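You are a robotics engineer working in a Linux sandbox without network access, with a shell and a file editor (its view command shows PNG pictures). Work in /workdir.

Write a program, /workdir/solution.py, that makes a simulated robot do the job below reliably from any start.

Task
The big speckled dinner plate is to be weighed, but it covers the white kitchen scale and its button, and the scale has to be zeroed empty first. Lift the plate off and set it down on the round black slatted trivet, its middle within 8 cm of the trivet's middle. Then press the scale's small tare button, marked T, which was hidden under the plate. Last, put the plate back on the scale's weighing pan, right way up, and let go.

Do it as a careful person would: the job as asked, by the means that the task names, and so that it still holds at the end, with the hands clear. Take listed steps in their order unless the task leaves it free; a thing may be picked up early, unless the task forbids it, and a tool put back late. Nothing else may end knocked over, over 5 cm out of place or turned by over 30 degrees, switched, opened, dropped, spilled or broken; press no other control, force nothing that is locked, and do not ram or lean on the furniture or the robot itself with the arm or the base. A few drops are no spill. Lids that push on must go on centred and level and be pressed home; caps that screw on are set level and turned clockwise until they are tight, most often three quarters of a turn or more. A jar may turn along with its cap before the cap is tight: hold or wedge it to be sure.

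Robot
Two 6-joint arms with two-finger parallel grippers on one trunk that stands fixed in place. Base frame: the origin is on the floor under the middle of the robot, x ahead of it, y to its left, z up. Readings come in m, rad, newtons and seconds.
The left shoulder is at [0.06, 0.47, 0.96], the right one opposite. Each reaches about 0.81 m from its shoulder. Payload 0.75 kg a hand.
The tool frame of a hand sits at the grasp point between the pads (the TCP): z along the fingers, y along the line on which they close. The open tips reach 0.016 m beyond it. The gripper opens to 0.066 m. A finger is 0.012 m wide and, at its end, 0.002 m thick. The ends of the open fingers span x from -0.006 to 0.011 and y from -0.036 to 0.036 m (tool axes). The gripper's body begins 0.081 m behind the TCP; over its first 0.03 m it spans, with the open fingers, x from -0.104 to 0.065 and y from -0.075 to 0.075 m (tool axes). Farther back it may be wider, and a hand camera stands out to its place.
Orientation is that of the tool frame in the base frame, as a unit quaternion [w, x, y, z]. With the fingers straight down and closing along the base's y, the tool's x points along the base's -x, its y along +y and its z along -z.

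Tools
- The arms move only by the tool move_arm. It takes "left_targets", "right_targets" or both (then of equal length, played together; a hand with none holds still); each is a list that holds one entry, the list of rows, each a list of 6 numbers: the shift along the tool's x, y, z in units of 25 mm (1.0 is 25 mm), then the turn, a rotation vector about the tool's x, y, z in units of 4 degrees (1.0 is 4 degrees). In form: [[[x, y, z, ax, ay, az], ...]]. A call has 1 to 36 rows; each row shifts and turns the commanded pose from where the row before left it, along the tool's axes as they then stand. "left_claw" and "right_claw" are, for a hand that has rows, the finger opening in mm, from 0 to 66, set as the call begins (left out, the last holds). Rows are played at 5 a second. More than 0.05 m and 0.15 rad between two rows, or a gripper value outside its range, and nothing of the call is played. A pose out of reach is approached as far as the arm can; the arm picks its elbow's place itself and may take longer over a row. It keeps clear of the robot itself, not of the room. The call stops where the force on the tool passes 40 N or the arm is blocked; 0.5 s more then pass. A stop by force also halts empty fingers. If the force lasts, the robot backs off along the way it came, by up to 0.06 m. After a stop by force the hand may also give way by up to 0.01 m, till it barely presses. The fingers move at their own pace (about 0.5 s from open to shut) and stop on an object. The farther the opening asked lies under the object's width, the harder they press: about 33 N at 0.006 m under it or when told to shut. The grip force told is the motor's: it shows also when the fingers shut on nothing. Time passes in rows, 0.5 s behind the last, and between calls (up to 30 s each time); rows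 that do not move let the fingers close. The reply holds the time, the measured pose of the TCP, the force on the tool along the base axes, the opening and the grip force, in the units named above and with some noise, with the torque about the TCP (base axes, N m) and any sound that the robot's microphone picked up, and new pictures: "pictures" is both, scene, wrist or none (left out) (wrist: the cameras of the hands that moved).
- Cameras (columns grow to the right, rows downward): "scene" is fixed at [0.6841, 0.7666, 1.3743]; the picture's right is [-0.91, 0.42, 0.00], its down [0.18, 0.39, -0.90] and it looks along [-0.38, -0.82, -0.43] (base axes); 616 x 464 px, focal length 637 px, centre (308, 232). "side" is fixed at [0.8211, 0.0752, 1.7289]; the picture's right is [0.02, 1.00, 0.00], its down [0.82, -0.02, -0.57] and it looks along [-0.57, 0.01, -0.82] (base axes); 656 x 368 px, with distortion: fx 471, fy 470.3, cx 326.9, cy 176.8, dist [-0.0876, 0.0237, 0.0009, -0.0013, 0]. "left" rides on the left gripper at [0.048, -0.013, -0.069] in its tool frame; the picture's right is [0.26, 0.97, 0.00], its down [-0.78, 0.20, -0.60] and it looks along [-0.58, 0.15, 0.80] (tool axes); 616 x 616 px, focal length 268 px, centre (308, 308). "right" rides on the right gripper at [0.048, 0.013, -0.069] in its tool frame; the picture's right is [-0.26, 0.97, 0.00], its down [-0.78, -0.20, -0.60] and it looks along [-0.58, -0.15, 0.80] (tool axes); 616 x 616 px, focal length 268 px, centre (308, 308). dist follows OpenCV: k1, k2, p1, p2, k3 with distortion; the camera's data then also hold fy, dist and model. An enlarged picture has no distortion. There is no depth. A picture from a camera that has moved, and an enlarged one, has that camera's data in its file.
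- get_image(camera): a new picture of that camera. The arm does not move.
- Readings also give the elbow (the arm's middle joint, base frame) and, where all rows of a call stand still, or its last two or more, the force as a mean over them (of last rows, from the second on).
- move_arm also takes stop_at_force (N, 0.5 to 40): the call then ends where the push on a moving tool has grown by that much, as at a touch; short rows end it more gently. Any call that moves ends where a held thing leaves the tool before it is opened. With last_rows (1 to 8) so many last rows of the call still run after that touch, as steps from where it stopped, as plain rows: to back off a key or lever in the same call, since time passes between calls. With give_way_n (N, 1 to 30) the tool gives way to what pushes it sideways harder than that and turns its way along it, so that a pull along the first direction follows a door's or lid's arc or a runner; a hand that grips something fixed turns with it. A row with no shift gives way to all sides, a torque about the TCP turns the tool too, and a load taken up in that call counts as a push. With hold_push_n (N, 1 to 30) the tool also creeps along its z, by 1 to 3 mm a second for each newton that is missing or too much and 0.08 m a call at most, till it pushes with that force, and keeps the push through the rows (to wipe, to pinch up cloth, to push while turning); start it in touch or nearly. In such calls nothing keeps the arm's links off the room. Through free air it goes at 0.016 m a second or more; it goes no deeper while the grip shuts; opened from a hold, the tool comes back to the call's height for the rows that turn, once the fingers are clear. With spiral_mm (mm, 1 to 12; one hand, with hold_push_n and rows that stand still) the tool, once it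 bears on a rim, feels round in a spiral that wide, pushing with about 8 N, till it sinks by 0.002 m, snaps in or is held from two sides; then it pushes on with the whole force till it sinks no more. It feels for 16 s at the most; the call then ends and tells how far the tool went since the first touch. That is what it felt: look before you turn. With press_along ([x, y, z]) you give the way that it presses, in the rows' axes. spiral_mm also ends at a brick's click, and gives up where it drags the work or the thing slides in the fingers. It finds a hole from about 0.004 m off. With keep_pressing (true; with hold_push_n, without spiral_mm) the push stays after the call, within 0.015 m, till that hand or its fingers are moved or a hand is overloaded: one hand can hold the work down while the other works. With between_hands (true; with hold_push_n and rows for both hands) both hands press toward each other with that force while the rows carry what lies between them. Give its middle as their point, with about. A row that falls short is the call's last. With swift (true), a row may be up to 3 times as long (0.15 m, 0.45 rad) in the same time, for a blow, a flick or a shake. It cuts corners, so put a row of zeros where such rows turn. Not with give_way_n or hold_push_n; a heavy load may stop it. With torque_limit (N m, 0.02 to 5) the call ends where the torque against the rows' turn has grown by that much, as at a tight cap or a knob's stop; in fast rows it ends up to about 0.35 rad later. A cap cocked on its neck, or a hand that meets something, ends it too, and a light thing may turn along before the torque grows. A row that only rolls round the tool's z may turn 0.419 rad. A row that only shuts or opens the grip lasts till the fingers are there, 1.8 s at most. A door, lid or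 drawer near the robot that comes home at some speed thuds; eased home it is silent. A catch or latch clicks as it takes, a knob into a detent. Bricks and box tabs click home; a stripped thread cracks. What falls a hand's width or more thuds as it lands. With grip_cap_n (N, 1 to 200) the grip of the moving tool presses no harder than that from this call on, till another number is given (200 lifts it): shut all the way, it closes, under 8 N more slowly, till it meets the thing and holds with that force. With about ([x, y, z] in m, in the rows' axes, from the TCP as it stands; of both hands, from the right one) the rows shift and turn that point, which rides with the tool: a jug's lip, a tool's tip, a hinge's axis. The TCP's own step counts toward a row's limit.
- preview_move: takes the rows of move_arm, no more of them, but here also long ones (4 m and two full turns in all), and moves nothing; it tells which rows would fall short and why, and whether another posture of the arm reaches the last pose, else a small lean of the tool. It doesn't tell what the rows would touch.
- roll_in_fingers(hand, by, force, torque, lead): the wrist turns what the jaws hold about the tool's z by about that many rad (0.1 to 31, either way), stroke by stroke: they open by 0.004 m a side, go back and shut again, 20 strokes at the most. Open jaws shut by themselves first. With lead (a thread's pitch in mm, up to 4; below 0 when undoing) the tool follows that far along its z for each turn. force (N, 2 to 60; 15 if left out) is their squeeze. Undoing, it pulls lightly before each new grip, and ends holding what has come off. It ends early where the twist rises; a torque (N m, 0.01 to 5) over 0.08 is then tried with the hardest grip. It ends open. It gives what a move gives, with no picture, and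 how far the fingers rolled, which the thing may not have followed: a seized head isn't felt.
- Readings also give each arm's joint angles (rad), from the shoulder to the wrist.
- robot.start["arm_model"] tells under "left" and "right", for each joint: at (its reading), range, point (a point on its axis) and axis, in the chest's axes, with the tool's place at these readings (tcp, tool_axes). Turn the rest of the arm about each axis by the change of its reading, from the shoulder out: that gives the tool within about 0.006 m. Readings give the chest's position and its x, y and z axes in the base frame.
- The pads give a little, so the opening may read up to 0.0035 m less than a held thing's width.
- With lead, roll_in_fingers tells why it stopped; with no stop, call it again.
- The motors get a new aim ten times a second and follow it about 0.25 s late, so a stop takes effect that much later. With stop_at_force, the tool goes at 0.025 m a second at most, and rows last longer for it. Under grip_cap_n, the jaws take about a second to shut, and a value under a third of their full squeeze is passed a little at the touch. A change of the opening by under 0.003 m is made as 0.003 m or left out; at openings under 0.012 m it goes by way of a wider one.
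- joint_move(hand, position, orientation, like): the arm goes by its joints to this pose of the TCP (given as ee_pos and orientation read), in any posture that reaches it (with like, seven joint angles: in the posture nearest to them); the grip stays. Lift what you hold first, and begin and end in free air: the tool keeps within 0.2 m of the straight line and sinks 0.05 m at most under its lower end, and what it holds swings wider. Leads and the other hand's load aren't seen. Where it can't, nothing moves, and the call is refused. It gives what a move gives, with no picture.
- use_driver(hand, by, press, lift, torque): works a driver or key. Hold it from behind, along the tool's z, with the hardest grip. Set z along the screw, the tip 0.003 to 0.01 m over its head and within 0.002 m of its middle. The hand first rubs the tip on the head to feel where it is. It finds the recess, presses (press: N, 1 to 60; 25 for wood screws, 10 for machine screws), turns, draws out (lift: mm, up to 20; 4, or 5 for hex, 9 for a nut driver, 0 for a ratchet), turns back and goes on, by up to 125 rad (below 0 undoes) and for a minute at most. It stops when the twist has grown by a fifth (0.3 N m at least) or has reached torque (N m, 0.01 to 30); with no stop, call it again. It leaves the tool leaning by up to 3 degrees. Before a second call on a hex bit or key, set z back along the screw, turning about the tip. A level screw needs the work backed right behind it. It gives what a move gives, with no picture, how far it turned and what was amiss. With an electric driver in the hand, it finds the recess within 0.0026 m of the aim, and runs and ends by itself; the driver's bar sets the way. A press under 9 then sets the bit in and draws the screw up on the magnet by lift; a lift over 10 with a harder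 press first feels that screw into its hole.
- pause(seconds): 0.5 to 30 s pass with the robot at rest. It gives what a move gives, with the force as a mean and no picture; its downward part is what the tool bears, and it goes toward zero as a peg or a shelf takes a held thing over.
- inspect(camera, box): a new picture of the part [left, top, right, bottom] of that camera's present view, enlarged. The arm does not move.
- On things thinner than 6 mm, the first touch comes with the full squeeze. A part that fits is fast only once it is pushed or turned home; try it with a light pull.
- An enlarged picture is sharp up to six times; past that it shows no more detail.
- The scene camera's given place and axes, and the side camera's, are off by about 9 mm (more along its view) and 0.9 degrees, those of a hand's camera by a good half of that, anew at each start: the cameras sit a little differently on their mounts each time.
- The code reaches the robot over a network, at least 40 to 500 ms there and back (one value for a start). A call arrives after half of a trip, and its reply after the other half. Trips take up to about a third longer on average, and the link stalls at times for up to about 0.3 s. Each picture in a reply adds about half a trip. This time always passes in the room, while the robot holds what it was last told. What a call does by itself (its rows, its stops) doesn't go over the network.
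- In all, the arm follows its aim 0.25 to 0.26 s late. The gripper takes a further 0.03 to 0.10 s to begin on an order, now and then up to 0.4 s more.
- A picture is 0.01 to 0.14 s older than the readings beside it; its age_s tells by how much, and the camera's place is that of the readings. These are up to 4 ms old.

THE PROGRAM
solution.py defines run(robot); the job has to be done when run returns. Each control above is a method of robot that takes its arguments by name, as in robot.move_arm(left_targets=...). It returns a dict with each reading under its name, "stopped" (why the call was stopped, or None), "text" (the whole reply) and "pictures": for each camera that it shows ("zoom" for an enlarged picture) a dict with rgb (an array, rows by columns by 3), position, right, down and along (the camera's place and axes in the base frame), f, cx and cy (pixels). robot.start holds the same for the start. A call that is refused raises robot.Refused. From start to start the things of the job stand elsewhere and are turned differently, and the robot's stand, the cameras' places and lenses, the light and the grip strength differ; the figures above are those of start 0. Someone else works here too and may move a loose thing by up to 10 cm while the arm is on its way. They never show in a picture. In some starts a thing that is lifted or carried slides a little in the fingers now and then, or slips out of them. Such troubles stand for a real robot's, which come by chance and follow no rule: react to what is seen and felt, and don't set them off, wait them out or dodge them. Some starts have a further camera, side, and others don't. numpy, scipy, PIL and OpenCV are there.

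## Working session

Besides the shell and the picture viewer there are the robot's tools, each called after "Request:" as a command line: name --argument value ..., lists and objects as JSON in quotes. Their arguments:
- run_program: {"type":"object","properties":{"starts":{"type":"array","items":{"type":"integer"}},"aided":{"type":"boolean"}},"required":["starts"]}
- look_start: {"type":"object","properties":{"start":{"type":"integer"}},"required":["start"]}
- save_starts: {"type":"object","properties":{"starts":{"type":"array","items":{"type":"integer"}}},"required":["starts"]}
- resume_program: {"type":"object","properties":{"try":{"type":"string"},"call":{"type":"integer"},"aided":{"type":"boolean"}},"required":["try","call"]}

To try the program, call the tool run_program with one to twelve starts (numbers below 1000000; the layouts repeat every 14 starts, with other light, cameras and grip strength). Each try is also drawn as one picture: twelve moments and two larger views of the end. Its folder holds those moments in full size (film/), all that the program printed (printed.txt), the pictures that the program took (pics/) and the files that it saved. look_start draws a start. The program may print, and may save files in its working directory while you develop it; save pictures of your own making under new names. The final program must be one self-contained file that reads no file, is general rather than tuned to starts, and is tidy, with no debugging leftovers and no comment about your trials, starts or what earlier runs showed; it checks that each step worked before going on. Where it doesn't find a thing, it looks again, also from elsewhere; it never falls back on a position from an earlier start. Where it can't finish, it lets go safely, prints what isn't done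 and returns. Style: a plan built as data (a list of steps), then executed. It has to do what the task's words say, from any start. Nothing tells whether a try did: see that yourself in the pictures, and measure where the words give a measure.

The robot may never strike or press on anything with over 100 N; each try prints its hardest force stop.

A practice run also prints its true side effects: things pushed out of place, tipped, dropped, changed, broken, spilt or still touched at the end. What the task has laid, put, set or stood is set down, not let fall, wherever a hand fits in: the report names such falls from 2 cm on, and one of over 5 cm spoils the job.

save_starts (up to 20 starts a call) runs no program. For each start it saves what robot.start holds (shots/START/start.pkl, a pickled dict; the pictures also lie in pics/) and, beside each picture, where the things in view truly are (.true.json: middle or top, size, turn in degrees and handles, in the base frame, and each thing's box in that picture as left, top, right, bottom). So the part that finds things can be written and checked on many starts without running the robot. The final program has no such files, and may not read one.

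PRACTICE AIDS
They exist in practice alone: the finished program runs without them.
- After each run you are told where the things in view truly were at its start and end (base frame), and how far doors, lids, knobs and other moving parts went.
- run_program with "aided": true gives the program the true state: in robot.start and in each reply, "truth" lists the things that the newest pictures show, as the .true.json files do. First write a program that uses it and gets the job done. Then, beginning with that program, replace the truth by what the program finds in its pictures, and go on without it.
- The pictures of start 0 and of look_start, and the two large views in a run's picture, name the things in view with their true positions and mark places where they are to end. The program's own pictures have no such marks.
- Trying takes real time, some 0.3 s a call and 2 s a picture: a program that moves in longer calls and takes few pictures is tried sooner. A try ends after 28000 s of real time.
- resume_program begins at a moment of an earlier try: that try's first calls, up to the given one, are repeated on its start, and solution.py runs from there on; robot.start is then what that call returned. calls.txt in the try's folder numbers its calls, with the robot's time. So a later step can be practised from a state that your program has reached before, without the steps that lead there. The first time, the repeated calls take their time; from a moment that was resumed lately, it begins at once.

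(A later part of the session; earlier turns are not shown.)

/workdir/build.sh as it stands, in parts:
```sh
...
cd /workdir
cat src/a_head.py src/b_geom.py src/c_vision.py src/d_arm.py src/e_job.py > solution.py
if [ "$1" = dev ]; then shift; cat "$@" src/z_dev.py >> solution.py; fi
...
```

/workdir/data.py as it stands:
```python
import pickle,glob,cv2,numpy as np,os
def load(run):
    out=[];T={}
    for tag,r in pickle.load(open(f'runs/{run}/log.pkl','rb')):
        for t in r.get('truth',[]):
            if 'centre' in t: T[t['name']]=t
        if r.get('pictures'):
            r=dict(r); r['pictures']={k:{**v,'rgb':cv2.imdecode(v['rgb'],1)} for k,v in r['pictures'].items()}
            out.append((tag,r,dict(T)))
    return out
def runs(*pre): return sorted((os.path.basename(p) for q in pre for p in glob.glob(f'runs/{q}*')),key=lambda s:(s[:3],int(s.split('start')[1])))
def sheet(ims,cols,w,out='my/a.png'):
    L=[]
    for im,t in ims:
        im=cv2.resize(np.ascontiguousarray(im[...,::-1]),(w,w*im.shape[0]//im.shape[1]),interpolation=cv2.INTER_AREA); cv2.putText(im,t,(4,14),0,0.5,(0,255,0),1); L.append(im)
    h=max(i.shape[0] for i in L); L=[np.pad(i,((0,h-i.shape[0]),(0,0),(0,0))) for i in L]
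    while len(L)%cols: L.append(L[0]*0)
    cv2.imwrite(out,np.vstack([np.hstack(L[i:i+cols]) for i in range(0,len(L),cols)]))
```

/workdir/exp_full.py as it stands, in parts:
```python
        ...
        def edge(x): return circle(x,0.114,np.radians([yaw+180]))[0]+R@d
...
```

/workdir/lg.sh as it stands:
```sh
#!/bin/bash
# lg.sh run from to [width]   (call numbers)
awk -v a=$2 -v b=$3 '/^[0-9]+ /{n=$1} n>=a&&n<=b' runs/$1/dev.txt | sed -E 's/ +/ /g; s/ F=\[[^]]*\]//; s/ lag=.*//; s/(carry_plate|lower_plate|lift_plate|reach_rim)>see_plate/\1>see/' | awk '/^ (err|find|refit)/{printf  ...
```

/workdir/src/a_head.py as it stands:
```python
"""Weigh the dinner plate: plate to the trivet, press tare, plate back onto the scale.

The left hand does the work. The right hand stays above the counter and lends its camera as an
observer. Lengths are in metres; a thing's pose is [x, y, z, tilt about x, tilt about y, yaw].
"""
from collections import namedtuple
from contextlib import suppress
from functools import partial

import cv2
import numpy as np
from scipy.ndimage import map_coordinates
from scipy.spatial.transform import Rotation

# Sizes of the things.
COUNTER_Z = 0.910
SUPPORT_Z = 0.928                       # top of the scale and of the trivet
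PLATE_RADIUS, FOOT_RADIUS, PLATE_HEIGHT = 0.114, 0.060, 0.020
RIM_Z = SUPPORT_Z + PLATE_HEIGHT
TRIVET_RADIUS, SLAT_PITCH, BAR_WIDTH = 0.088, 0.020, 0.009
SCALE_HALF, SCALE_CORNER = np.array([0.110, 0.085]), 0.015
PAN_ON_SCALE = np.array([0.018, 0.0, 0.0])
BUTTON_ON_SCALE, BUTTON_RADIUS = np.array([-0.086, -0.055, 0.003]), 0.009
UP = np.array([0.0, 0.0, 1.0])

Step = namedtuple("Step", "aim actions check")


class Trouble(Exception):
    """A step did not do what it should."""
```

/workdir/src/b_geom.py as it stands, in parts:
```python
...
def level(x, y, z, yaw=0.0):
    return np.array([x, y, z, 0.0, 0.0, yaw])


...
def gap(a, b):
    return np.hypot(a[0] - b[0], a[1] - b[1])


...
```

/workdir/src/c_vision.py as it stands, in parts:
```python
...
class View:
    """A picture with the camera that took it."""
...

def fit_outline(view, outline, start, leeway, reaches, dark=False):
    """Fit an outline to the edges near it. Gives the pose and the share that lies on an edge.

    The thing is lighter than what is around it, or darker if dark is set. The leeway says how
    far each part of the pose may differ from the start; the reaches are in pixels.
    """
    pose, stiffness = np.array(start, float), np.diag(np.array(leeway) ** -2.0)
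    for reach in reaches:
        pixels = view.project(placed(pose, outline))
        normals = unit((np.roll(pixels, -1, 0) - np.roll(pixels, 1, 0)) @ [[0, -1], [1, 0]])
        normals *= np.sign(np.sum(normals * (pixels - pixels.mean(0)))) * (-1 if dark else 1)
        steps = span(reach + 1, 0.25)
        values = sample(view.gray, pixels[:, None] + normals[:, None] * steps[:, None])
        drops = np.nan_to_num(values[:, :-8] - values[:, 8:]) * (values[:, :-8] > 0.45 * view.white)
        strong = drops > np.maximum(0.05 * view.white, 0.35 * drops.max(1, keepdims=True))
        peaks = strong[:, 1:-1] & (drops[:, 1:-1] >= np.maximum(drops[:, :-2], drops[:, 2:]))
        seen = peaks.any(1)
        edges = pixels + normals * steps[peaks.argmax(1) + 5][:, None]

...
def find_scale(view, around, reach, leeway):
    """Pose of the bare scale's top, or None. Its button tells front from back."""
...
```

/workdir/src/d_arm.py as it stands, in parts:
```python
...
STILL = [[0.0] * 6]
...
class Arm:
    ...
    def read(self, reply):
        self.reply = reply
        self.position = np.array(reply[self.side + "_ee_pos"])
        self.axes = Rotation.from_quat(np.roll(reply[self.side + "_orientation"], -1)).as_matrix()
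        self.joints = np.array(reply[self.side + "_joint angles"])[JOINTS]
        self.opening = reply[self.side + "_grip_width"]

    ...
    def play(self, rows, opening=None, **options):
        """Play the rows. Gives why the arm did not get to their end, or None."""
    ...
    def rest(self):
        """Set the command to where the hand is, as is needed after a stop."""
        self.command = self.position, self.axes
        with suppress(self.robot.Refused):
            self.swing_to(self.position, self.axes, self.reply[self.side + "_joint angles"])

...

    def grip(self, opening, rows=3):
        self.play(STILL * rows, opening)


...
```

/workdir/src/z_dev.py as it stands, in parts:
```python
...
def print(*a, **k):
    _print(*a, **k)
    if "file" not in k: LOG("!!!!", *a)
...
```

```bash
cd /workdir && ./lg.sh 017_start28 26 64 260; ./lg.sh 017_start1014 30 56 260
```

```text
26 t=27.8 lift_plate l [0.3531, 0.2558, 0.947] w=0.0041 gf=30.0 plate=([0.45, 0.255, 0.939], 0, -90.0)
27 t=29.6 lift_plate l [0.3533, 0.2549, 0.9888] w=0.0024 gf=30.2 plate=([0.449, 0.253, 0.976], 5, -90.0) err=[ 0.2 -0.9 -0.2] rot=[-0.2 0.2 -0.4]
28 lift_plate>see PIC right find_discs -> [0.4167 0.2469 0.9844] [-0.7 5. 0. ] find_trivet -> [ 0.435 -0.08 0.928] [0. 0. 0.]
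29 carry_plate>heading_for PREVIEW every row is in reach
30 t=31.9 carry_plate>_dropping>steer l [0.3224, 0.1831, 0.9776] w=0.0024 gf=30.9 plate=([0.417, 0.171, 0.965], 5, -96.0) err=[-0.4 -0.8 3. ] rot=[-0.7 -0.3 0.3]
31 carry_plate>see PIC right plate=([0.418, 0.171, 0.965], 5, -96.0) find_discs -> [0.3902 0.1636 0.9747] [-0.8 5. 0. ] find_trivet -> [ 0.435 -0.08 0.928] [0. 0. 0.]
32 carry_plate>heading_for PREVIEW every row is in reach
33 t=34.2 carry_plate>_dropping>steer l [0.3187, 0.1146, 0.9724] w=0.0024 gf=30.6 plate=([0.412, 0.091, 0.958], 5, -102.0) err=[-0.8 2.1 -0.8] rot=[ 0.1 0.3 -0.1]
34 carry_plate>see PIC right find_discs -> [0.3899 0.0837 0.9688] [ 0.5 5.4 -0. ] find_trivet -> [ 0.435 -0.08 0.928] [0. 0. 0.]
35 carry_plate>heading_for PREVIEW every row is in reach
36 t=36.7 carry_plate>_dropping>steer l [0.3163, 0.0424, 0.9726] w=0.0024 gf=31.5 plate=([0.406, 0.009, 0.957], 6, -109.0) err=[-1. -0.7 -1.6] rot=[-0. 0.2 -0.2]
!!!! DROP at steer 3
37 t=38.1 carry_plate>_dropping l [0.2723, 0.0514, 0.9746] w=0.0308 gf=0.6 plate=([0.384, 0.015, 0.942], 3, -108.0)
38 t=39.5 carry_plate>_dropping l [0.2719, 0.0516, 0.9753] w=0.0 gf=31.0 plate=([0.385, 0.014, 0.948], 8, -108.0)
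39 t=40.3 carry_plate>_dropping l [0.2718, 0.0524, 0.9732] w=0.0 gf=31.5 plate=([0.385, 0.014, 0.947], 8, -108.0)
!!!! While trying to set the plate down on the trivet: the left arm stopped: the thing left the fingers
40 t=41.3 let_go l [0.2717, 0.0525, 0.9727] w=0.0 gf=30.4 
41 let_go>holds_plate>see_plate PIC right plate=([0.385, 0.014, 0.947], 7, -108.0) find_discs -> [0.3686 0.0055 0.9589] [2.7 6.7 0. ]
42 t=42.8 let_go>clear_hand>leave_rim l [0.2626, 0.0548, 0.9713] w=0.0 gf=31.0 plate=([0.377, 0.017, 0.946], 7, -108.0) err=[-1.9 -0.1 -4. ] rot=[0.3 0.1 0.3]
43 t=44.0 let_go>clear_hand>leave_rim l [0.2552, 0.0583, 0.977] w=0.0 gf=31.0 plate=([0.368, 0.02, 0.948], 9, -108.0) err=[-0.3 0.5 -1.5] rot=[-0.3 0.2 -0.1]
44 t=45.2 let_go>clear_hand>leave_rim l [0.243, 0.062, 0.9825] w=0.0 gf=30.9 plate=([0.355, 0.024, 0.95], 11, -108.0) err=[ 0. -0. -0.6] rot=[-0.2 0.2 -0.1]
45 t=46.6 let_go>clear_hand>leave_rim l [0.223, 0.0684, 0.9907] w=0.0003 gf=31.2 plate=([0.333, 0.032, 0.951], 15, -108.0) err=[ 0.7 -0.4 0.2] rot=[0.3 0.1 0.1]
46 t=48.7 let_go>clear_hand>leave_rim l [0.2051, 0.0759, 1.0805] w=0.0 gf=24.5 stopped in row 5 (left hand): the held thing left the tool; the commanded pose is now the measured one ['heard: crash, thud'] plate=([8.108, -37.25, -59.994], 53, -115.0) trivet=([0
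47 t=49.5 let_go>clear_hand>leave_rim l [0.2049, 0.0761, 1.0796] w=0.0 gf=24.6 
!!!! After trying to set the plate down on the trivet: the left arm stopped: stopped in row 5 (left hand): the held thing left the tool; the commanded pose is now the measured one
48 see_trivet PIC right find_trivet -> [ 0.4325 -0.0825 0.928 ] [0. 0. 0.]
49 reach_rim>see PIC right find_discs -> [] find_discs -> [0.7272 0.1408 0.911 ] [-4.8 3. 0. ]
50 reach_rim>heading_for PREVIEW every row is in reach
51 t=54.7 reach_rim l [0.4994, 0.2713, 1.0421] w=0.0659 gf=0.1  err=[-2.2 -0.9 -0.2] rot=[ 0.6 0.1 -0.1]
52 reach_rim PIC left find_discs -> []
!!!! While trying to set the plate down on the trivet: the hand does not see the plate
53 t=56.1 let_go>clear_hand l [0.4998, 0.2745, 1.069] w=0.0659 gf=0.1  err=[0.4 3.2 6.8] rot=[-0.4 -0.6 0.6]
54 t=56.9 let_go>clear_hand l [0.4999, 0.2746, 1.0694] w=0.0659 gf=0.0 
55 plate_on_trivet>plate_rests_at>see_plate PIC right find_discs -> [0.6593 0.312 0.9373] [-8.1 -7. -0. ]
56 see_trivet PIC right find_trivet -> [ 0.4325 -0.0825 0.928 ] [0. 0. 0.]
57 reach_rim>see PIC right find_discs -> [0.6577 0.309 0.9401] [-8.3 -7.4 -0. ]
58 reach_rim>heading_for PREVIEW every row is in reach
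59 t=59.0 reach_rim l [0.4986, 0.2676, 1.0438] w=0.0659 gf=0.1  err=[-0.6 -1.8 -0.5] rot=[-0.1 0. -0.1]
60 reach_rim PIC left find_discs -> [0.7162 0.3421 0.9065] [ 1.2 -0.2 -0. ]
61 t=61.3 reach_rim l [0.5481, 0.294, 0.9595] w=0.024 gf=0.1  err=[-1.6 -2.3 5.5] rot=[-0.2 -0.7 -0.7]
62 t=62.8 reach_rim l [0.5661, 0.2919, 0.9625] w=0.024 gf=0.1 stopped in row 4 (left hand): the force on the tool passed its limit at 40 N (the readings are from after the stop); the commanded pose is now the measured one 
63 t=63.6 reach_rim l [0.566, 0.2919, 0.9626] w=0.024 gf=0.0 
!!!! While trying to set the plate down on the trivet: the left arm stopped: stopped in row 4 (left hand): the force on the tool passed its limit at 40 N (the readings are from after the stop); the commanded pose is now the measured one
64 t=65.4 let_go>clear_hand l [0.5683, 0.2909, 1.0651] w=0.024 gf=0.0  err=[ 2.3 -1. 2.9] rot=[-0.3 -0.4 -0. ]


30 carry_plate>see PIC right find_discs -> [ 0.3579 -0.022 0.9719] [ 2.2 5.8 -0. ] find_trivet -> [ 0.39 -0.1675 0.928 ] [0. 0. 0.]
31 carry_plate>heading_for PREVIEW every row is in reach
32 t=33.0 carry_plate>_dropping>steer l [0.2761, -0.0441, 0.9837] w=0.0024 gf=32.6 plate=([0.363, -0.098, 0.962], 6, -99.0) err=[-1.2 0.9 0.7] rot=[ 0.1 -0. 0. ]
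33 carry_plate>see PIC right find_discs -> [ 0.3566 -0.0983 0.9721] [ 3.1 5.4 -0. ] find_trivet -> None
34 carry_plate>heading_for PREVIEW every row is in reach
35 t=35.4 carry_plate>_dropping>steer l [0.2817, -0.1119, 0.9806] w=0.0024 gf=32.7 plate=([0.363, -0.174, 0.959], 7, -104.0) err=[ 1.2 0.9 -2.3] rot=[0.4 0.2 0.3]
!!!! DROP at steer 3
36 t=36.8 carry_plate>_dropping l [0.2461, -0.0889, 0.9815] w=0.0307 gf=0.8 plate=([0.344, -0.161, 0.943], 4, -104.0)
37 t=38.2 carry_plate>_dropping l [0.2458, -0.0885, 0.981] w=0.0001 gf=32.8 plate=([0.345, -0.162, 0.948], 9, -104.0)
38 t=39.0 carry_plate>_dropping l [0.2456, -0.0884, 0.9761] w=0.0001 gf=32.9 plate=([0.346, -0.162, 0.946], 7, -104.0)
!!!! While trying to set the plate down on the trivet: the left arm stopped: the thing left the fingers
39 t=40.0 let_go l [0.2454, -0.0882, 0.9752] w=0.0 gf=33.2 
40 let_go>holds_plate>see_plate PIC right find_discs -> [ 0.3408 -0.1634 0.9563] [5.5 2.6 0. ]
41 t=41.7 let_go>clear_hand>leave_rim l [0.24, -0.0825, 0.9753] w=0.0 gf=33.1 plate=([0.34, -0.156, 0.946], 7, -104.0) err=[ 0.8 1.3 -2.5] rot=[ 0.4 0.3 -0.1]
42 t=42.9 let_go>clear_hand>leave_rim l [0.2317, -0.0779, 0.9799] w=0.0001 gf=33.2 plate=([0.332, -0.151, 0.948], 8, -104.0) err=[ 0.3 0.5 -1. ] rot=[-0.1 0.3 0.4]
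43 t=44.0 let_go>clear_hand>leave_rim l [0.2209, -0.0704, 0.9844] w=0.0001 gf=33.2 plate=([0.32, -0.143, 0.949], 10, -104.0) err=[ 0.3 0.4 -1. ] rot=[0.1 0.1 0.3]
44 t=45.4 let_go>clear_hand>leave_rim l [0.2022, -0.0588, 0.9927] w=0.0004 gf=33.4 plate=([0.3, -0.131, 0.952], 13, -105.0) err=[-0.5 -0.5 -0.1] rot=[ 0.2 -0.1 -0. ]
45 t=47.6 let_go>clear_hand>leave_rim l [0.1842, -0.0474, 1.0874] w=0.0 gf=26.5 stopped in row 5 (left hand): the held thing left the tool; the commanded pose is now the measured one ['heard: crash'] plate=([8.043, -37.446, -60.007], 132, -114.0)
46 t=48.4 let_go>clear_hand>leave_rim l [0.1842, -0.0476, 1.0858] w=0.0 gf=26.4 
!!!! After trying to set the plate down on the trivet: the left arm stopped: stopped in row 5 (left hand): the held thing left the tool; the commanded pose is now the measured one
47 see_trivet PIC right find_trivet -> [ 0.39 -0.165 0.928] [0. 0. 0.]
48 reach_rim>see PIC right find_discs -> [] find_discs -> []
49 t=51.0 reach_rim>see r [0.3689, -0.161, 1.2412] w=0.0659 gf=0.0 
50 reach_rim>see PIC right find_discs -> [] find_discs -> [0.6029 0.1413 0.9307] [-3. 3.1 -0. ]
51 reach_rim>heading_for PREVIEW every row is in reach
52 t=55.7 reach_rim l [0.42, 0.1474, 1.0435] w=0.0659 gf=0.0  err=[ 1.7 -0.1 1.9] rot=[ 0.5 -0.5 -0.5]
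53 reach_rim PIC left find_discs -> [0.6649 0.1412 0.911 ] [-0.2 -0.6 -0. ]
54 t=57.9 reach_rim l [0.478, 0.1399, 0.9739] w=0.0239 gf=0.1 stopped in row 6 (left hand): the force on the tool passed its limit at 40 N (the readings are from after the stop); the commanded pose is now the measured one 
55 t=58.7 reach_rim l [0.4779, 0.1403, 0.9736] w=0.0239 gf=0.1 
!!!! While trying to set the plate down on the trivet: the left arm stopped: stopped in row 6 (left hand): the force on the tool passed its limit at 40 N (the readings are from after the stop); the commanded pose is now the measured one
56 t=60.5 let_go>clear_hand l [0.4768, 0.1402, 1.075] w=0.0239 gf=0.1  err=[-1.1 -0.1 6.1] rot=[-0.8 -0.4 0.3]
```

```bash
cd /workdir && ./lg.sh 017_start27 36 50 250; ./lg.sh 017_start32 33 80 230
```

```text
36 carry_plate>see PIC right find_discs -> [ 0.4133 -0.0388 0.9761] [4. 5.2 0. ] find_trivet -> None
37 carry_plate>heading_for PREVIEW every row is in reach
38 t=44.4 carry_plate>_dropping>steer l [0.3352, -0.0377, 0.9783] w=0.0022 gf=33.0 plate=([0.42, -0.108, 0.96], 7, -109.0) err=[ 0.4 0.5 -1.2] rot=[ 0.3 -0. 0.1]
39 carry_plate>see PIC right find_discs -> [ 0.4135 -0.1155 0.9723] [4.6 4.3 0. ] find_trivet -> None
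40 t=47.1 lower_plate l [0.3348, -0.0376, 0.9588] w=0.0022 gf=32.8 plate=([0.42, -0.108, 0.943], 4, -109.0) err=[-0.4 0.1 4.3] rot=[-0.1 -0.2 -0.1]
41 lower_plate>see PIC right find_discs -> [ 0.4126 -0.1156 0.9559] [2.8 2.5 0. ]
42 t=49.0 lower_plate l [0.335, -0.0372, 0.9579] w=0.0143 gf=0.5 plate=([0.419, -0.108, 0.941], 2, -109.0)
43 t=52.0 lower_plate l [0.3363, -0.0398, 0.9545] w=0.0143 gf=0.7 plate=([0.421, -0.109, 0.94], 1, -109.0) err=[-0.7 -1.1 -0. ] rot=[ 0.3 0.2 -0.3]
44 t=53.4 leave_rim l [0.3375, -0.0398, 0.9573] w=0.0244 gf=0.9 plate=([0.421, -0.109, 0.939], 0, -109.0)
45 t=54.5 leave_rim l [0.3301, -0.037, 0.9592] w=0.0244 gf=1.1 plate=([0.417, -0.107, 0.939], 1, -109.0) err=[-0.5 -0.3 -0.8] rot=[0.1 0.2 0.1]
46 t=55.8 leave_rim l [0.322, -0.0319, 0.9627] w=0.0244 gf=0.6 plate=([0.415, -0.106, 0.94], 1, -109.0) err=[-0.1 0.8 -0.6] rot=[ 0.3 -0. -0.3]
47 t=57.2 leave_rim l [0.3094, -0.0278, 0.9714] w=0.0242 gf=0.1 plate=([0.414, -0.106, 0.939], 0, -108.0) err=[-0.7 -0.6 3.5] rot=[-0.2 -0.2 -0.4]
48 t=58.7 leave_rim l [0.2896, -0.0182, 0.977] w=0.0242 gf=0.1  err=[-0.8 -0. 1.4] rot=[-0.2 0. 0.3]
49 t=60.5 leave_rim l [0.2721, -0.0104, 1.0647] w=0.0242 gf=0.0  err=[-0.4 -0.1 1.1] rot=[ 0.3 -0.2 -0. ]
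50 plate_on_trivet>plate_rests_at>see_plate PIC right find_discs -> [ 0.4065 -0.1129 0.9516] [-0.9 -0.2 -0. ]


33 carry_plate>see PIC right plate=([0.357, 0.1, 0.963], 7, -106.0) find_discs -> [0.346 0.0961 0.9739] [ 1.8 6.9 -0. ] find_trivet -> None
34 carry_plate>heading_for PREVIEW every row is in reach
35 t=48.5 carry_plate>_dropping>steer l [0.2606, 0.07, 0.982] w=0.0022 gf=33.0 plate=([0.352, 0.023, 0.96], 7, -115.0) err=[ 0.4 0.1 -1.2] rot=[ 0. -0. -0.4]
!!!! DROP at steer 3
36 t=50.2 carry_plate>_dropping l [0.2177, 0.0846, 0.9865] w=0.0306 gf=1.0 plate=([0.324, 0.035, 0.946], 6, -113.0)
37 t=51.9 carry_plate>_dropping l [0.2169, 0.0853, 0.9865] w=0.0006 gf=32.5 plate=([0.326, 0.034, 0.951], 11, -114.0)
38 t=53.0 carry_plate>_dropping l [0.2172, 0.086, 0.9846] w=0.0006 gf=31.6 plate=([0.326, 0.035, 0.95], 11, -113.0)
!!!! While trying to set the plate down on the trivet: the left arm stopped: the thing left the fingers
39 t=54.3 let_go l [0.2171, 0.0862, 0.9841] w=0.0006 gf=31.5 plate=([0.326, 0.035, 0.95], 10, -113.0)
40 let_go>see_plate PIC right find_discs -> [0.3188 0.0294 0.9621] [ 4.8 8.6 -0. ]
41 t=56.8 let_go>lower_plate l [0.2165, 0.0847, 0.9751] w=0.0003 gf=30.8 plate=([0.327, 0.033, 0.947], 7, -113.0) err=[-0.6 -1.5 1.2] rot=[-0.1 -0.1 -0.1]
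42 let_go>lower_plate>check_hold>holds_plate>see_plate PIC right find_discs -> [0.3194 0.0281 0.9591] [ 2.6 6.4 -0. ]
!!!! After trying to set the plate down on the trivet: the plate is not in the fingers
43 see_trivet PIC right find_trivet -> None
44 reach_rim>see PIC right plate=([0.327, 0.034, 0.947], 7, -113.0) find_discs -> [0.3194 0.0284 0.9589] [ 2.7 6.2 -0. ]
45 reach_rim>heading_for PREVIEW every row is in reach
46 t=61.5 reach_rim l [0.1632, 0.1304, 1.0671] w=0.0659 gf=0.1 plate=([0.325, 0.036, 0.939], 0, -114.0) err=[ 0.3 -1.8 -0.5] rot=[-0.1 0. 0. ]
47 reach_rim PIC left find_discs -> [0.3247 0.0399 0.9515] [-1.5 0.7 -0. ]
48 t=64.1 reach_rim l [0.168, 0.1287, 0.9892] w=0.0238 gf=0.0  err=[-2. -1.6 1.6] rot=[ 0.2 0.5 -0.2]
49 t=65.8 reach_rim l [0.1842, 0.1214, 0.9711] w=0.0238 gf=0.0  err=[-1.5 0.4 -0.9] rot=[ 0.1 0. -0.1]
50 reach_rim PIC left refit_rim -> [0.3273 0.0405 0.9518] [-1.8 0.5 -0. ]
51 t=68.6 reach_rim l [0.2064, 0.1101, 0.9652] w=0.0238 gf=0.1  err=[ 0. -0.7 -0. ] rot=[-0.1 0.1 -0.3]
52 reach_rim PIC left refit_rim -> [0.3269 0.0403 0.952 ] [-1.8 0.6 -0. ]
53 reach_rim>see PIC right find_discs -> [0.3163 0.0308 0.9512] [-0.8 0.2 -0. ]
54 t=71.8 reach_rim l [0.2117, 0.1056, 0.9622] w=0.0238 gf=0.0  err=[-0.8 -1.2 -0.9] rot=[-0.3 0.1 -0.3]
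55 t=73.5 reach_rim l [0.2262, 0.1001, 0.9592] w=0.0238 gf=0.1  err=[0.5 1.1 0.8] rot=[-0.2 0.1 0.4]
56 t=75.1 reach_rim l [0.242, 0.0892, 0.9537] w=0.0238 gf=0.1  err=[-0.1 -0.1 1.2] rot=[ 0.1 -0.1 0. ]
57 t=77.1 lift_plate l [0.2419, 0.0882, 0.9539] w=0.003 gf=33.2 plate=([0.326, 0.035, 0.94], 2, -114.0)
58 t=79.2 lift_plate l [0.2414, 0.0876, 0.9938] w=0.0027 gf=33.3 plate=([0.327, 0.034, 0.987], 2, -113.0) err=[-0.5 -0.6 0.7] rot=[-0.4 -0. -0.3]
59 lift_plate>see PIC right find_discs -> [0.3183 0.0295 0.9987] [ 0.5 -1.6 -0. ] find_trivet -> None
60 carry_plate>heading_for PREVIEW every row is in reach
61 t=82.3 carry_plate>_dropping>steer l [0.2587, 0.068, 0.9598] w=0.0029 gf=32.8 plate=([0.349, 0.022, 0.952], 3, -109.0) err=[-1.5 -2.1 -2. ] rot=[ 0.3 -0.2 -0.6]
62 carry_plate>see PIC right find_discs -> [0.3402 0.0182 0.9643] [ 1.4 -1.8 -0. ] find_trivet -> None
63 t=85.0 lower_plate l [0.2599, 0.0673, 0.9467] w=0.0027 gf=33.1 plate=([0.35, 0.022, 0.941], 2, -108.0) err=[ 1.2 -0.7 6.8] rot=[-1. -0.3 0.1]
64 lower_plate>see PIC right find_discs -> [0.3418 0.0186 0.9529] [-0.3 -2.2 -0. ]
65 t=87.5 lower_plate l [0.2597, 0.0665, 0.9459] w=0.0027 gf=32.7 plate=([0.35, 0.021, 0.942], 3, -108.0) err=[ 1. -1.5 12. ] rot=[-1.8 -0.6 0.1]
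66 lower_plate>see PIC right find_discs -> [0.3415 0.0182 0.9536] [-1.1 -3. -0. ]
67 t=90.3 lower_plate l [0.2594, 0.0662, 0.9451] w=0.0026 gf=32.9 plate=([0.35, 0.021, 0.943], 4, -108.0) err=[ 0.7 -1.8 17.2] rot=[-2. -1.1 -0.1]
68 lower_plate>see PIC right find_discs -> [0.3411 0.0176 0.9551] [-1.7 -4.2 -0. ]
69 t=93.3 lower_plate l [0.2584, 0.0661, 0.943] w=0.0026 gf=33.1 plate=([0.349, 0.021, 0.948], 9, -108.0) err=[-0.3 -1.9 23.1] rot=[-2.7 -1.7 0.1]
70 lower_plate>see PIC right plate=([0.349, 0.021, 0.949], 9, -108.0) find_discs -> [0.3391 0.0182 0.9604] [-3.1 -8.7 -0. ]
71 t=96.0 lower_plate l [0.2589, 0.0661, 0.9443] w=0.0136 gf=0.1 ["left hand out of reach, approached as far as the arm can: row 1 (row 1: the arm can't take that pose from this posture; short by 0.0 m and 0.07 rad)"] plate=([0.35
72 t=99.8 lower_plate l [0.2584, 0.0682, 0.9599] w=0.0138 gf=0.6 plate=([0.351, 0.02, 0.94], 2, -108.0) err=[-1.3 2.5 1.9] rot=[-3.2 -2.3 0.3]
73 t=101.1 leave_rim l [0.2584, 0.0686, 0.9606] w=0.024 gf=0.7 plate=([0.351, 0.02, 0.939], 0, -108.0)
74 t=102.4 leave_rim l [0.251, 0.0765, 0.9647] w=0.0242 gf=0.4 plate=([0.346, 0.024, 0.94], 1, -109.0) err=[-0.3 4.6 2.4] rot=[-2.2 -2.5 0.4]
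75 t=103.9 leave_rim l [0.2432, 0.0767, 0.969] w=0.0242 gf=0.8 plate=([0.344, 0.024, 0.941], 2, -108.0) err=[0.7 0.6 4.6] rot=[-3.5 -1.1 0.4]
76 t=105.6 leave_rim l [0.2297, 0.0847, 0.9666] w=0.024 gf=0.0 plate=([0.341, 0.027, 0.939], 0, -109.0) err=[-0.4 2.8 -0.7] rot=[-2.7 -0. 0.5]
77 t=107.3 leave_rim l [0.212, 0.0953, 0.9775] w=0.0238 gf=0.0 plate=([0.34, 0.027, 0.939], 0, -109.0) err=[2.2 3.8 5.3] rot=[-2.9 -0.5 1.5]
78 t=109.3 leave_rim l [0.1901, 0.1149, 1.0588] w=0.0238 gf=0.1  err=[-4.2 11.3 -2.9] rot=[-1.3 0.1 -0.4]
79 plate_on_trivet>plate_rests_at>see_plate PIC right find_discs -> [0.332 0.0231 0.9506] [-0.5 -0. 0. ]
80 see_scale PIC right find_scale -> [0.3997 0.2533 0.9252] [0. 0.2 3.1]
```

```bash
cd /workdir && cat > t13.py <<'EOF'
import sys,re,numpy as np
from data import runs
for run in runs(*sys.argv[1:]):
    L=open(f'runs/{run}/dev.txt').read().split('\n'); plate=None; ev=[]; prev=''
    for l in L:
        m=re.match(r'(\d+) (?:t=\S+ )?(\S+)',l)
        if not m: continue
        p=re.search(r'plate=\(\[([^]]*)\], ([^,]*), ([^)]*)\)',l)
        if p: plate=np.array(eval(p[1])); tilt=p[2]
        h=re.search(r' l (\[[^]]*\]) w=(\S+)',l)
        if h:
            pos=np.array(eval(h[1]))
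            if m[2]=='leave_rim' and prev!='leave_rim': ev.append(['rel',m[1],pos,plate.copy(),tilt,0]); 
            if m[2]=='leave_rim': ev[-1][5]=np.linalg.norm(plate-ev[-1][3])
            if m[2]=='lift_plate' and prev=='reach_rim': ev.append(['grab',m[1],lastpos,lastplate,tilt,0])
            prev=m[2]; lastpos=pos; lastplate=None if plate is None else plate.copy()
    print(run,' | '.join(f"{e[0]}{e[1]} z={e[2][2]*1000:.0f} d={np.linalg.norm((e[2]-e[3])[:2])*1000:.0f}"+(f" t={e[4]} drag={e[5]*1000:.0f}" if e[0]=='rel' else '') for e in ev))
EOF
python t13.py 013 016
```

```text
013_start24 grab21 z=954 d=101 | rel34 z=958 d=97 t=0 drag=0 | grab65 z=953 d=98 | rel78 z=952 d=98 t=0 drag=0
013_start32 grab22 z=949 d=100 | rel35 z=956 d=96 t=0 drag=0 | grab66 z=952 d=100 | rel79 z=955 d=103 t=0 drag=0
013_start33 grab21 z=942 d=97 | rel34 z=946 d=93 t=0 drag=0 | grab66 z=942 d=100 | rel79 z=943 d=94 t=0 drag=0
013_start34 grab21 z=952 d=102 | rel34 z=951 d=100 t=0 drag=0 | grab65 z=950 d=103 | rel78 z=954 d=99 t=0 drag=0
013_start35 grab21 z=947 d=100 | rel34 z=946 d=95 t=0 drag=0 | grab65 z=944 d=100 | rel78 z=951 d=99 t=0 drag=0
013_start36 grab21 z=938 d=100 | rel34 z=946 d=88 t=0 drag=0 | grab65 z=938 d=95 | rel78 z=943 d=96 t=0 drag=0
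013_start37 grab21 z=943 d=104 | rel36 z=950 d=97 t=0 drag=0 | grab67 z=943 d=101 | rel82 z=948 d=101 t=0 drag=0
013_start38 grab28 z=956 d=101 | rel41 z=960 d=100 t=0 drag=0 | grab72 z=955 d=99 | rel85 z=954 d=100 t=0 drag=0
013_start43 grab21 z=948 d=100 | rel34 z=948 d=95 t=0 drag=0 | grab65 z=946 d=99 | rel78 z=950 d=98 t=0 drag=0
013_start44 grab21 z=938 d=101 | rel36 z=940 d=89 t=0 drag=0 | grab67 z=937 d=95 | rel82 z=945 d=99 t=0 drag=0
013_start52 grab21 z=956 d=101 | rel34 z=958 d=100 t=0 drag=0 | grab65 z=954 d=101 | rel78 z=953 d=99 t=0 drag=0
013_start57 grab21 z=948 d=100 | rel34 z=950 d=98 t=0 drag=0 | grab65 z=946 d=100 | rel78 z=951 d=99 t=0 drag=0
016_start1012 grab25 z=950 d=99 | rel40 z=956 d=97 t=0 drag=0 | grab73 z=951 d=99 | rel88 z=953 d=96 t=0 drag=0
016_start1013 grab25 z=944 d=99 | rel40 z=948 d=99 t=0 drag=0 | grab73 z=940 d=97 | rel90 z=942 d=93 t=0 drag=0
016_start1014 grab25 z=953 d=101 | rel40 z=961 d=100 t=0 drag=4 | grab74 z=950 d=101 | rel89 z=953 d=98 t=0 drag=0
016_start1015 grab25 z=948 d=102 | rel40 z=950 d=100 t=0 drag=0 | grab73 z=945 d=101 | rel88 z=950 d=98 t=0 drag=0
016_start1016 grab25 z=939 d=101 | rel40 z=946 d=96 t=0 drag=0 | grab73 z=940 d=99 | rel88 z=944 d=96 t=0 drag=0
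016_start1017 grab25 z=945 d=108 | rel42 z=953 d=102 t=0 drag=0 | grab75 z=945 d=102 | rel92 z=946 d=100 t=0 drag=0
016_start1018 grab25 z=955 d=102 | rel40 z=961 d=102 t=0 drag=0 | grab74 z=953 d=101 | rel89 z=955 d=99 t=0 drag=0
016_start1019 grab25 z=952 d=95 | rel40 z=953 d=94 t=0 drag=0 | grab73 z=950 d=96 | rel88 z=951 d=93 t=0 drag=0
016_start1020 grab25 z=953 d=99 | rel40 z=952 d=97 t=0 drag=1 | grab73 z=950 d=99 | rel88 z=952 d=97 t=0 drag=0
016_start1021 grab25 z=949 d=108 | rel40 z=955 d=104 t=0 drag=3 | grab74 z=947 d=107 | rel91 z=955 d=110 t=0 drag=0
016_start1022 grab25 z=944 d=97 | rel42 z=954 d=101 t=0 drag=0 | grab76 z=946 d=96 | rel93 z=948 d=95 t=0 drag=0
016_start1025 grab25 z=959 d=103 | rel40 z=963 d=113 t=0 drag=0 | grab74 z=958 d=103 | rel89 z=960 d=106 t=0 drag=0
```

```bash
cd /workdir && ./lg.sh 017_start26 30 80 230
```

```text
30 carry_plate>see PIC right find_discs -> [0.4631 0.1033 0.9789] [ 0.4 11.1 -0. ] find_trivet -> [ 0.47 -0.23 0.928] [0. 0. 0.]
31 carry_plate>heading_for PREVIEW every row is in reach
32 t=32.7 carry_plate>_dropping>steer l [0.3692, 0.0552, 0.9937] w=0.0038 gf=25.0 plate=([0.465, 0.037, 0.966], 12, -105.0) err=[-0.2 0.1 -0.2] rot=[0.1 0.2 0.3]
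!!!! DROP at steer 2
33 t=34.1 carry_plate>_dropping l [0.3229, 0.0625, 0.9977] w=0.0298 gf=0.1 plate=([0.454, 0.036, 0.922], 2, -106.0)
34 t=35.5 carry_plate>_dropping l [0.3227, 0.0626, 0.9979] w=0.0 gf=20.1 
35 t=36.3 carry_plate>_dropping l [0.3227, 0.0628, 0.996] w=0.0 gf=19.5 
!!!! While trying to set the plate down on the trivet: the left arm stopped: the thing left the fingers
36 t=37.3 let_go l [0.3226, 0.0629, 0.9956] w=0.0 gf=19.3 
37 let_go>holds_plate>see_plate PIC right find_discs -> [] find_discs -> [0.4493 0.0191 0.9344] [ 1.1 -0.3 -0. ]
38 t=39.5 let_go>clear_hand>leave_rim l [0.3159, 0.0637, 0.9998] w=0.0 gf=19.4  err=[ 0.7 -1.2 1.8] rot=[-0.1 -0. 0.1]
39 t=40.7 let_go>clear_hand>leave_rim l [0.3057, 0.0672, 1.0008] w=0.0 gf=19.8  err=[-0.3 -0.2 -0.1] rot=[-0.2 -0. -0.1]
40 t=41.9 let_go>clear_hand>leave_rim l [0.2925, 0.0699, 1.0053] w=0.0 gf=19.4  err=[-0.6 -1.1 0.3] rot=[-0.2 0.2 0. ]
41 t=43.3 let_go>clear_hand>leave_rim l [0.272, 0.0773, 1.0115] w=0.0 gf=19.6  err=[ 0.1 0.6 -0.3] rot=[-0.3 0.1 -0. ]
42 t=44.9 let_go>clear_hand>leave_rim l [0.2544, 0.0838, 1.0971] w=0.0 gf=20.2  err=[ 0.8 1.5 -0.3] rot=[ 0.2 -0. -0.2]
43 t=45.8 let_go>clear_hand l [0.2543, 0.0837, 1.0975] w=0.0 gf=19.1  err=[-0.1 -0.1 0.4] rot=[-0.1 -0.1 0. ]
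44 t=47.0 let_go>clear_hand l [0.2538, 0.0845, 1.0985] w=0.0656 gf=0.1 
45 plate_on_trivet>plate_rests_at>see_plate PIC right find_discs -> [0.4493 0.0191 0.9342] [ 1. -0.4 -0. ]
46 see_trivet PIC right find_trivet -> [ 0.47 -0.23 0.928] [0. 0. 0.]
47 reach_rim>see PIC right find_discs -> [0.4493 0.0189 0.9341] [ 1. -0.4 -0. ]
48 reach_rim>heading_for PREVIEW every row is in reach
49 t=49.3 reach_rim l [0.27, 0.0917, 1.0411] w=0.0656 gf=0.0  err=[ 0.6 -0.3 -1.6] rot=[ 0.2 -0.2 0.2]
50 reach_rim PIC left find_discs -> [0.454 0.0313 0.9414] [ 3.3 -2.5 -0. ]
51 t=51.0 reach_rim l [0.2873, 0.0894, 0.9829] w=0.024 gf=0.0 plate=([0.488, 0.008, 0.921], 0, -108.0) err=[-0.4 -0.1 1.4] rot=[-0.3 0.1 -0.3]
52 t=52.4 reach_rim l [0.3049, 0.0837, 0.965] w=0.024 gf=0.1 plate=([0.499, -0.001, 0.921], 0, -108.0) err=[ 0.6 -0.3 0.8] rot=[-0.1 -0.1 -0. ]
53 reach_rim PIC left refit_rim -> None
!!!! While trying to set the plate down on the trivet: the plate is not where it was
54 t=54.7 let_go>clear_hand l [0.3049, 0.0854, 1.0673] w=0.024 gf=0.0  err=[0. 1.7 0.7] rot=[-0. 0.1 0.3]
55 t=56.1 let_go>clear_hand l [0.3058, 0.0857, 1.0694] w=0.0658 gf=0.1 
56 plate_on_trivet>plate_rests_at>see_plate PIC right find_discs -> [ 0.4932 -0.0182 0.9325] [-0.4 -0.1 -0. ]
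57 see_trivet PIC right find_trivet -> [ 0.47 -0.23 0.928] [0. 0. 0.]
58 reach_rim>see PIC right find_discs -> [ 0.4932 -0.0182 0.9324] [-0.4 -0.2 -0. ]
59 reach_rim>heading_for PREVIEW every row is in reach
60 t=58.4 reach_rim l [0.3137, 0.0539, 1.0413] w=0.0658 gf=0.0  err=[ 0.4 -1. 0.3] rot=[0.1 0.1 0.1]
61 reach_rim PIC left find_discs -> [ 0.4991 -0.0043 0.9397] [ 1.9 -2.3 -0. ]
62 t=60.1 reach_rim l [0.333, 0.0522, 0.9795] w=0.0242 gf=0.1  err=[-0.1 -2.4 0.2] rot=[-0.2 -0.2 -0.3]
63 t=61.5 reach_rim l [0.35, 0.0485, 0.9638] w=0.0242 gf=0.0  err=[ 0.4 -0.4 1.8] rot=[-0.4 0.1 -0.1]
64 reach_rim PIC left refit_rim -> [ 0.4958 -0.0074 0.9369] [ 1.9 -2.1 -0. ]
65 t=63.2 reach_rim l [0.365, 0.0394, 0.9507] w=0.0242 gf=0.1  err=[-0.5 0.1 -0.3] rot=[0. 0.2 0.1]
66 reach_rim PIC left refit_rim -> [ 0.4952 -0.0078 0.9367] [ 1.9 -2. -0. ]
67 reach_rim>see PIC right find_discs -> [ 0.4929 -0.0178 0.9324] [-0.4 -0.3 -0. ]
68 t=65.0 reach_rim l [0.3711, 0.0356, 0.9489] w=0.0242 gf=0.0  err=[-0.8 -0.9 0.9] rot=[ 0. -0.1 -0. ]
69 t=66.4 reach_rim l [0.3862, 0.0324, 0.9422] w=0.0242 gf=0.1  err=[0.3 0.7 0.4] rot=[ 0. -0.1 0.2]
70 t=67.8 reach_rim l [0.4037, 0.0258, 0.9339] w=0.0242 gf=0.1  err=[ 0.4 0.1 -0.1] rot=[ 0. -0.1 0.2]
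71 t=69.4 lift_plate l [0.4047, 0.0247, 0.9355] w=0.0044 gf=25.4 plate=([0.5, -0.001, 0.922], 1, -108.0)
72 t=71.4 lift_plate l [0.4049, 0.0249, 0.9925] w=0.0038 gf=25.1 plate=([0.5, 0.0, 0.964], 12, -108.0) err=[ 0.2 0.2 -1.4] rot=[ 0.3 -0.2 -0. ]
73 lift_plate>see PIC right find_discs -> [ 0.4969 -0.0174 0.974 ] [ 3.8 11. -0. ] find_trivet -> [ 0.47 -0.23 0.928] [0. 0. 0.]
74 carry_plate>heading_for PREVIEW every row is in reach
75 t=73.8 carry_plate>_dropping>steer l [0.3745, -0.0346, 0.9918] w=0.0038 gf=24.6 plate=([0.465, -0.071, 0.963], 13, -115.0) err=[-2.1 1. -3.4] rot=[-0.1 0.4 -0.2]
76 carry_plate>see PIC right plate=([0.465, -0.072, 0.963], 13, -115.0) find_discs -> [ 0.46 -0.0873 0.9744] [ 4.6 11.4 -0. ] find_trivet -> [ 0.47 -0.23 0.928] [0. 0. 0.]
77 carry_plate>heading_for PREVIEW every row is in reach
78 t=76.0 carry_plate>_dropping>steer l [0.3851, -0.0961, 0.9944] w=0.0036 gf=25.3 plate=([0.476, -0.144, 0.962], 14, -121.0) err=[ 0.9 0.1 -0.3] rot=[0.1 0. 0.3]
79 carry_plate>see PIC right find_discs -> [ 0.4688 -0.1608 0.9741] [ 6.6 11.3 -0. ] find_trivet -> None
80 carry_plate>heading_for PREVIEW every row is in reach
```

```bash
cd /workdir && cp -r src src_bak1 && python - <<'EOF'
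import re
p='src/c_vision.py'; s=open(p).read()
s=s.replace('''def fit_outline(view, outline, start, leeway, reaches, dark=False):
    """Fit an outline to the edges near it. Gives the pose and the share that lies on an edge.

    The thing is lighter than what is around it, or darker if dark is set. The leeway says how
    far each part of the pose may differ from the start; the reaches are in pixels.
    """''','''def fit_outline(view, outline, start, leeway, reaches):
    """Fit a white thing's outline to the edges near it. Gives the pose and the share on an edge.

    The leeway says how far each part of the pose may differ from the start; the reaches are in pixels.
    """''')
s=s.replace(" * (-1 if dark else 1)","")
open(p,'w').write(s)

p='src/d_arm.py'; s=open(p).read()
s=s.replace('''    def grip(self, opening, rows=3):
        self.play(STILL * rows, opening)
''','''    def grip(self, opening, rows):
        if self.play(STILL * rows, opening):
            self.rest()
''')
open(p,'w').write(s)
EOF
cat > t14.py <<'EOF'
import sys,time
from data import *
exec(open('src/a_head.py').read()+open('src/b_geom.py').read()+open('src/c_vision.py').read())
np.set_printoptions(precision=3,suppress=True,linewidth=200)
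for run in runs(*sys.argv[1:]):
    D=load(run); last=None; out=[]; n=0
    for tag,r,T in D:
        if 'right' not in r['pictures']: continue
        v=View(r['pictures']['right'])
        if tag.startswith('see_scale'):
            n+=1
            sc=np.array(T['kitchen scale']['centre']); 
            last=find_scale(v,level(sc[0],sc[1],0.928),0.15,[0.05,0.05,0.03,0.1,0.1,0.3]); continue
        if n==2 and last is not None and ('lift' in tag or 'carry' in tag):
            t=time.time(); s=find_scale(v,last,0.15,[0.05, 0.05, 0.002, 0.005, 0.005, 0.3])
            g=gap(T['dinner plate']['centre'],T['kitchen scale']['centre'])
            out.append(f"g={g:.2f}:"+('None' if s is None else f"{gap(s,last)*1000:.0f}mm,{np.degrees(s[5]-last[5]):.0f}"))
    print(run,' '.join(out),f'{time.time()-t:.2f}s')
EOF
python t14.py 016
```

```text
016_start1012 g=0.24:None g=0.14:None g=0.01:None 0.19s
016_start1013 g=0.21:None g=0.12:None g=0.02:None g=0.01:None 0.19s
016_start1014 g=0.23:1mm,0 g=0.13:None g=0.01:None 0.18s
016_start1015 g=0.28:5mm,1 g=0.15:35mm,91 g=0.02:None 0.20s
016_start1016 g=0.27:1mm,-0 g=0.15:None g=0.02:None 0.19s
016_start1017 g=0.25:4mm,-0 g=0.13:None g=0.02:None g=0.01:None 0.19s
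016_start1018 g=0.27:3mm,-0 g=0.15:None g=0.01:None 0.19s
016_start1019 g=0.24:2mm,-0 g=0.13:None g=0.01:None 0.19s
016_start1020 g=0.42:5mm,-1 g=0.22:None g=0.02:None 0.19s
016_start1021 g=0.31:2mm,-0 g=0.17:None g=0.03:None g=0.01:None 0.20s
016_start1022 g=0.34:2mm,0 g=0.18:None g=0.00:None g=0.01:None 0.19s
016_start1025 g=0.25:2mm,-0 g=0.13:None g=0.01:None 0.20s
```

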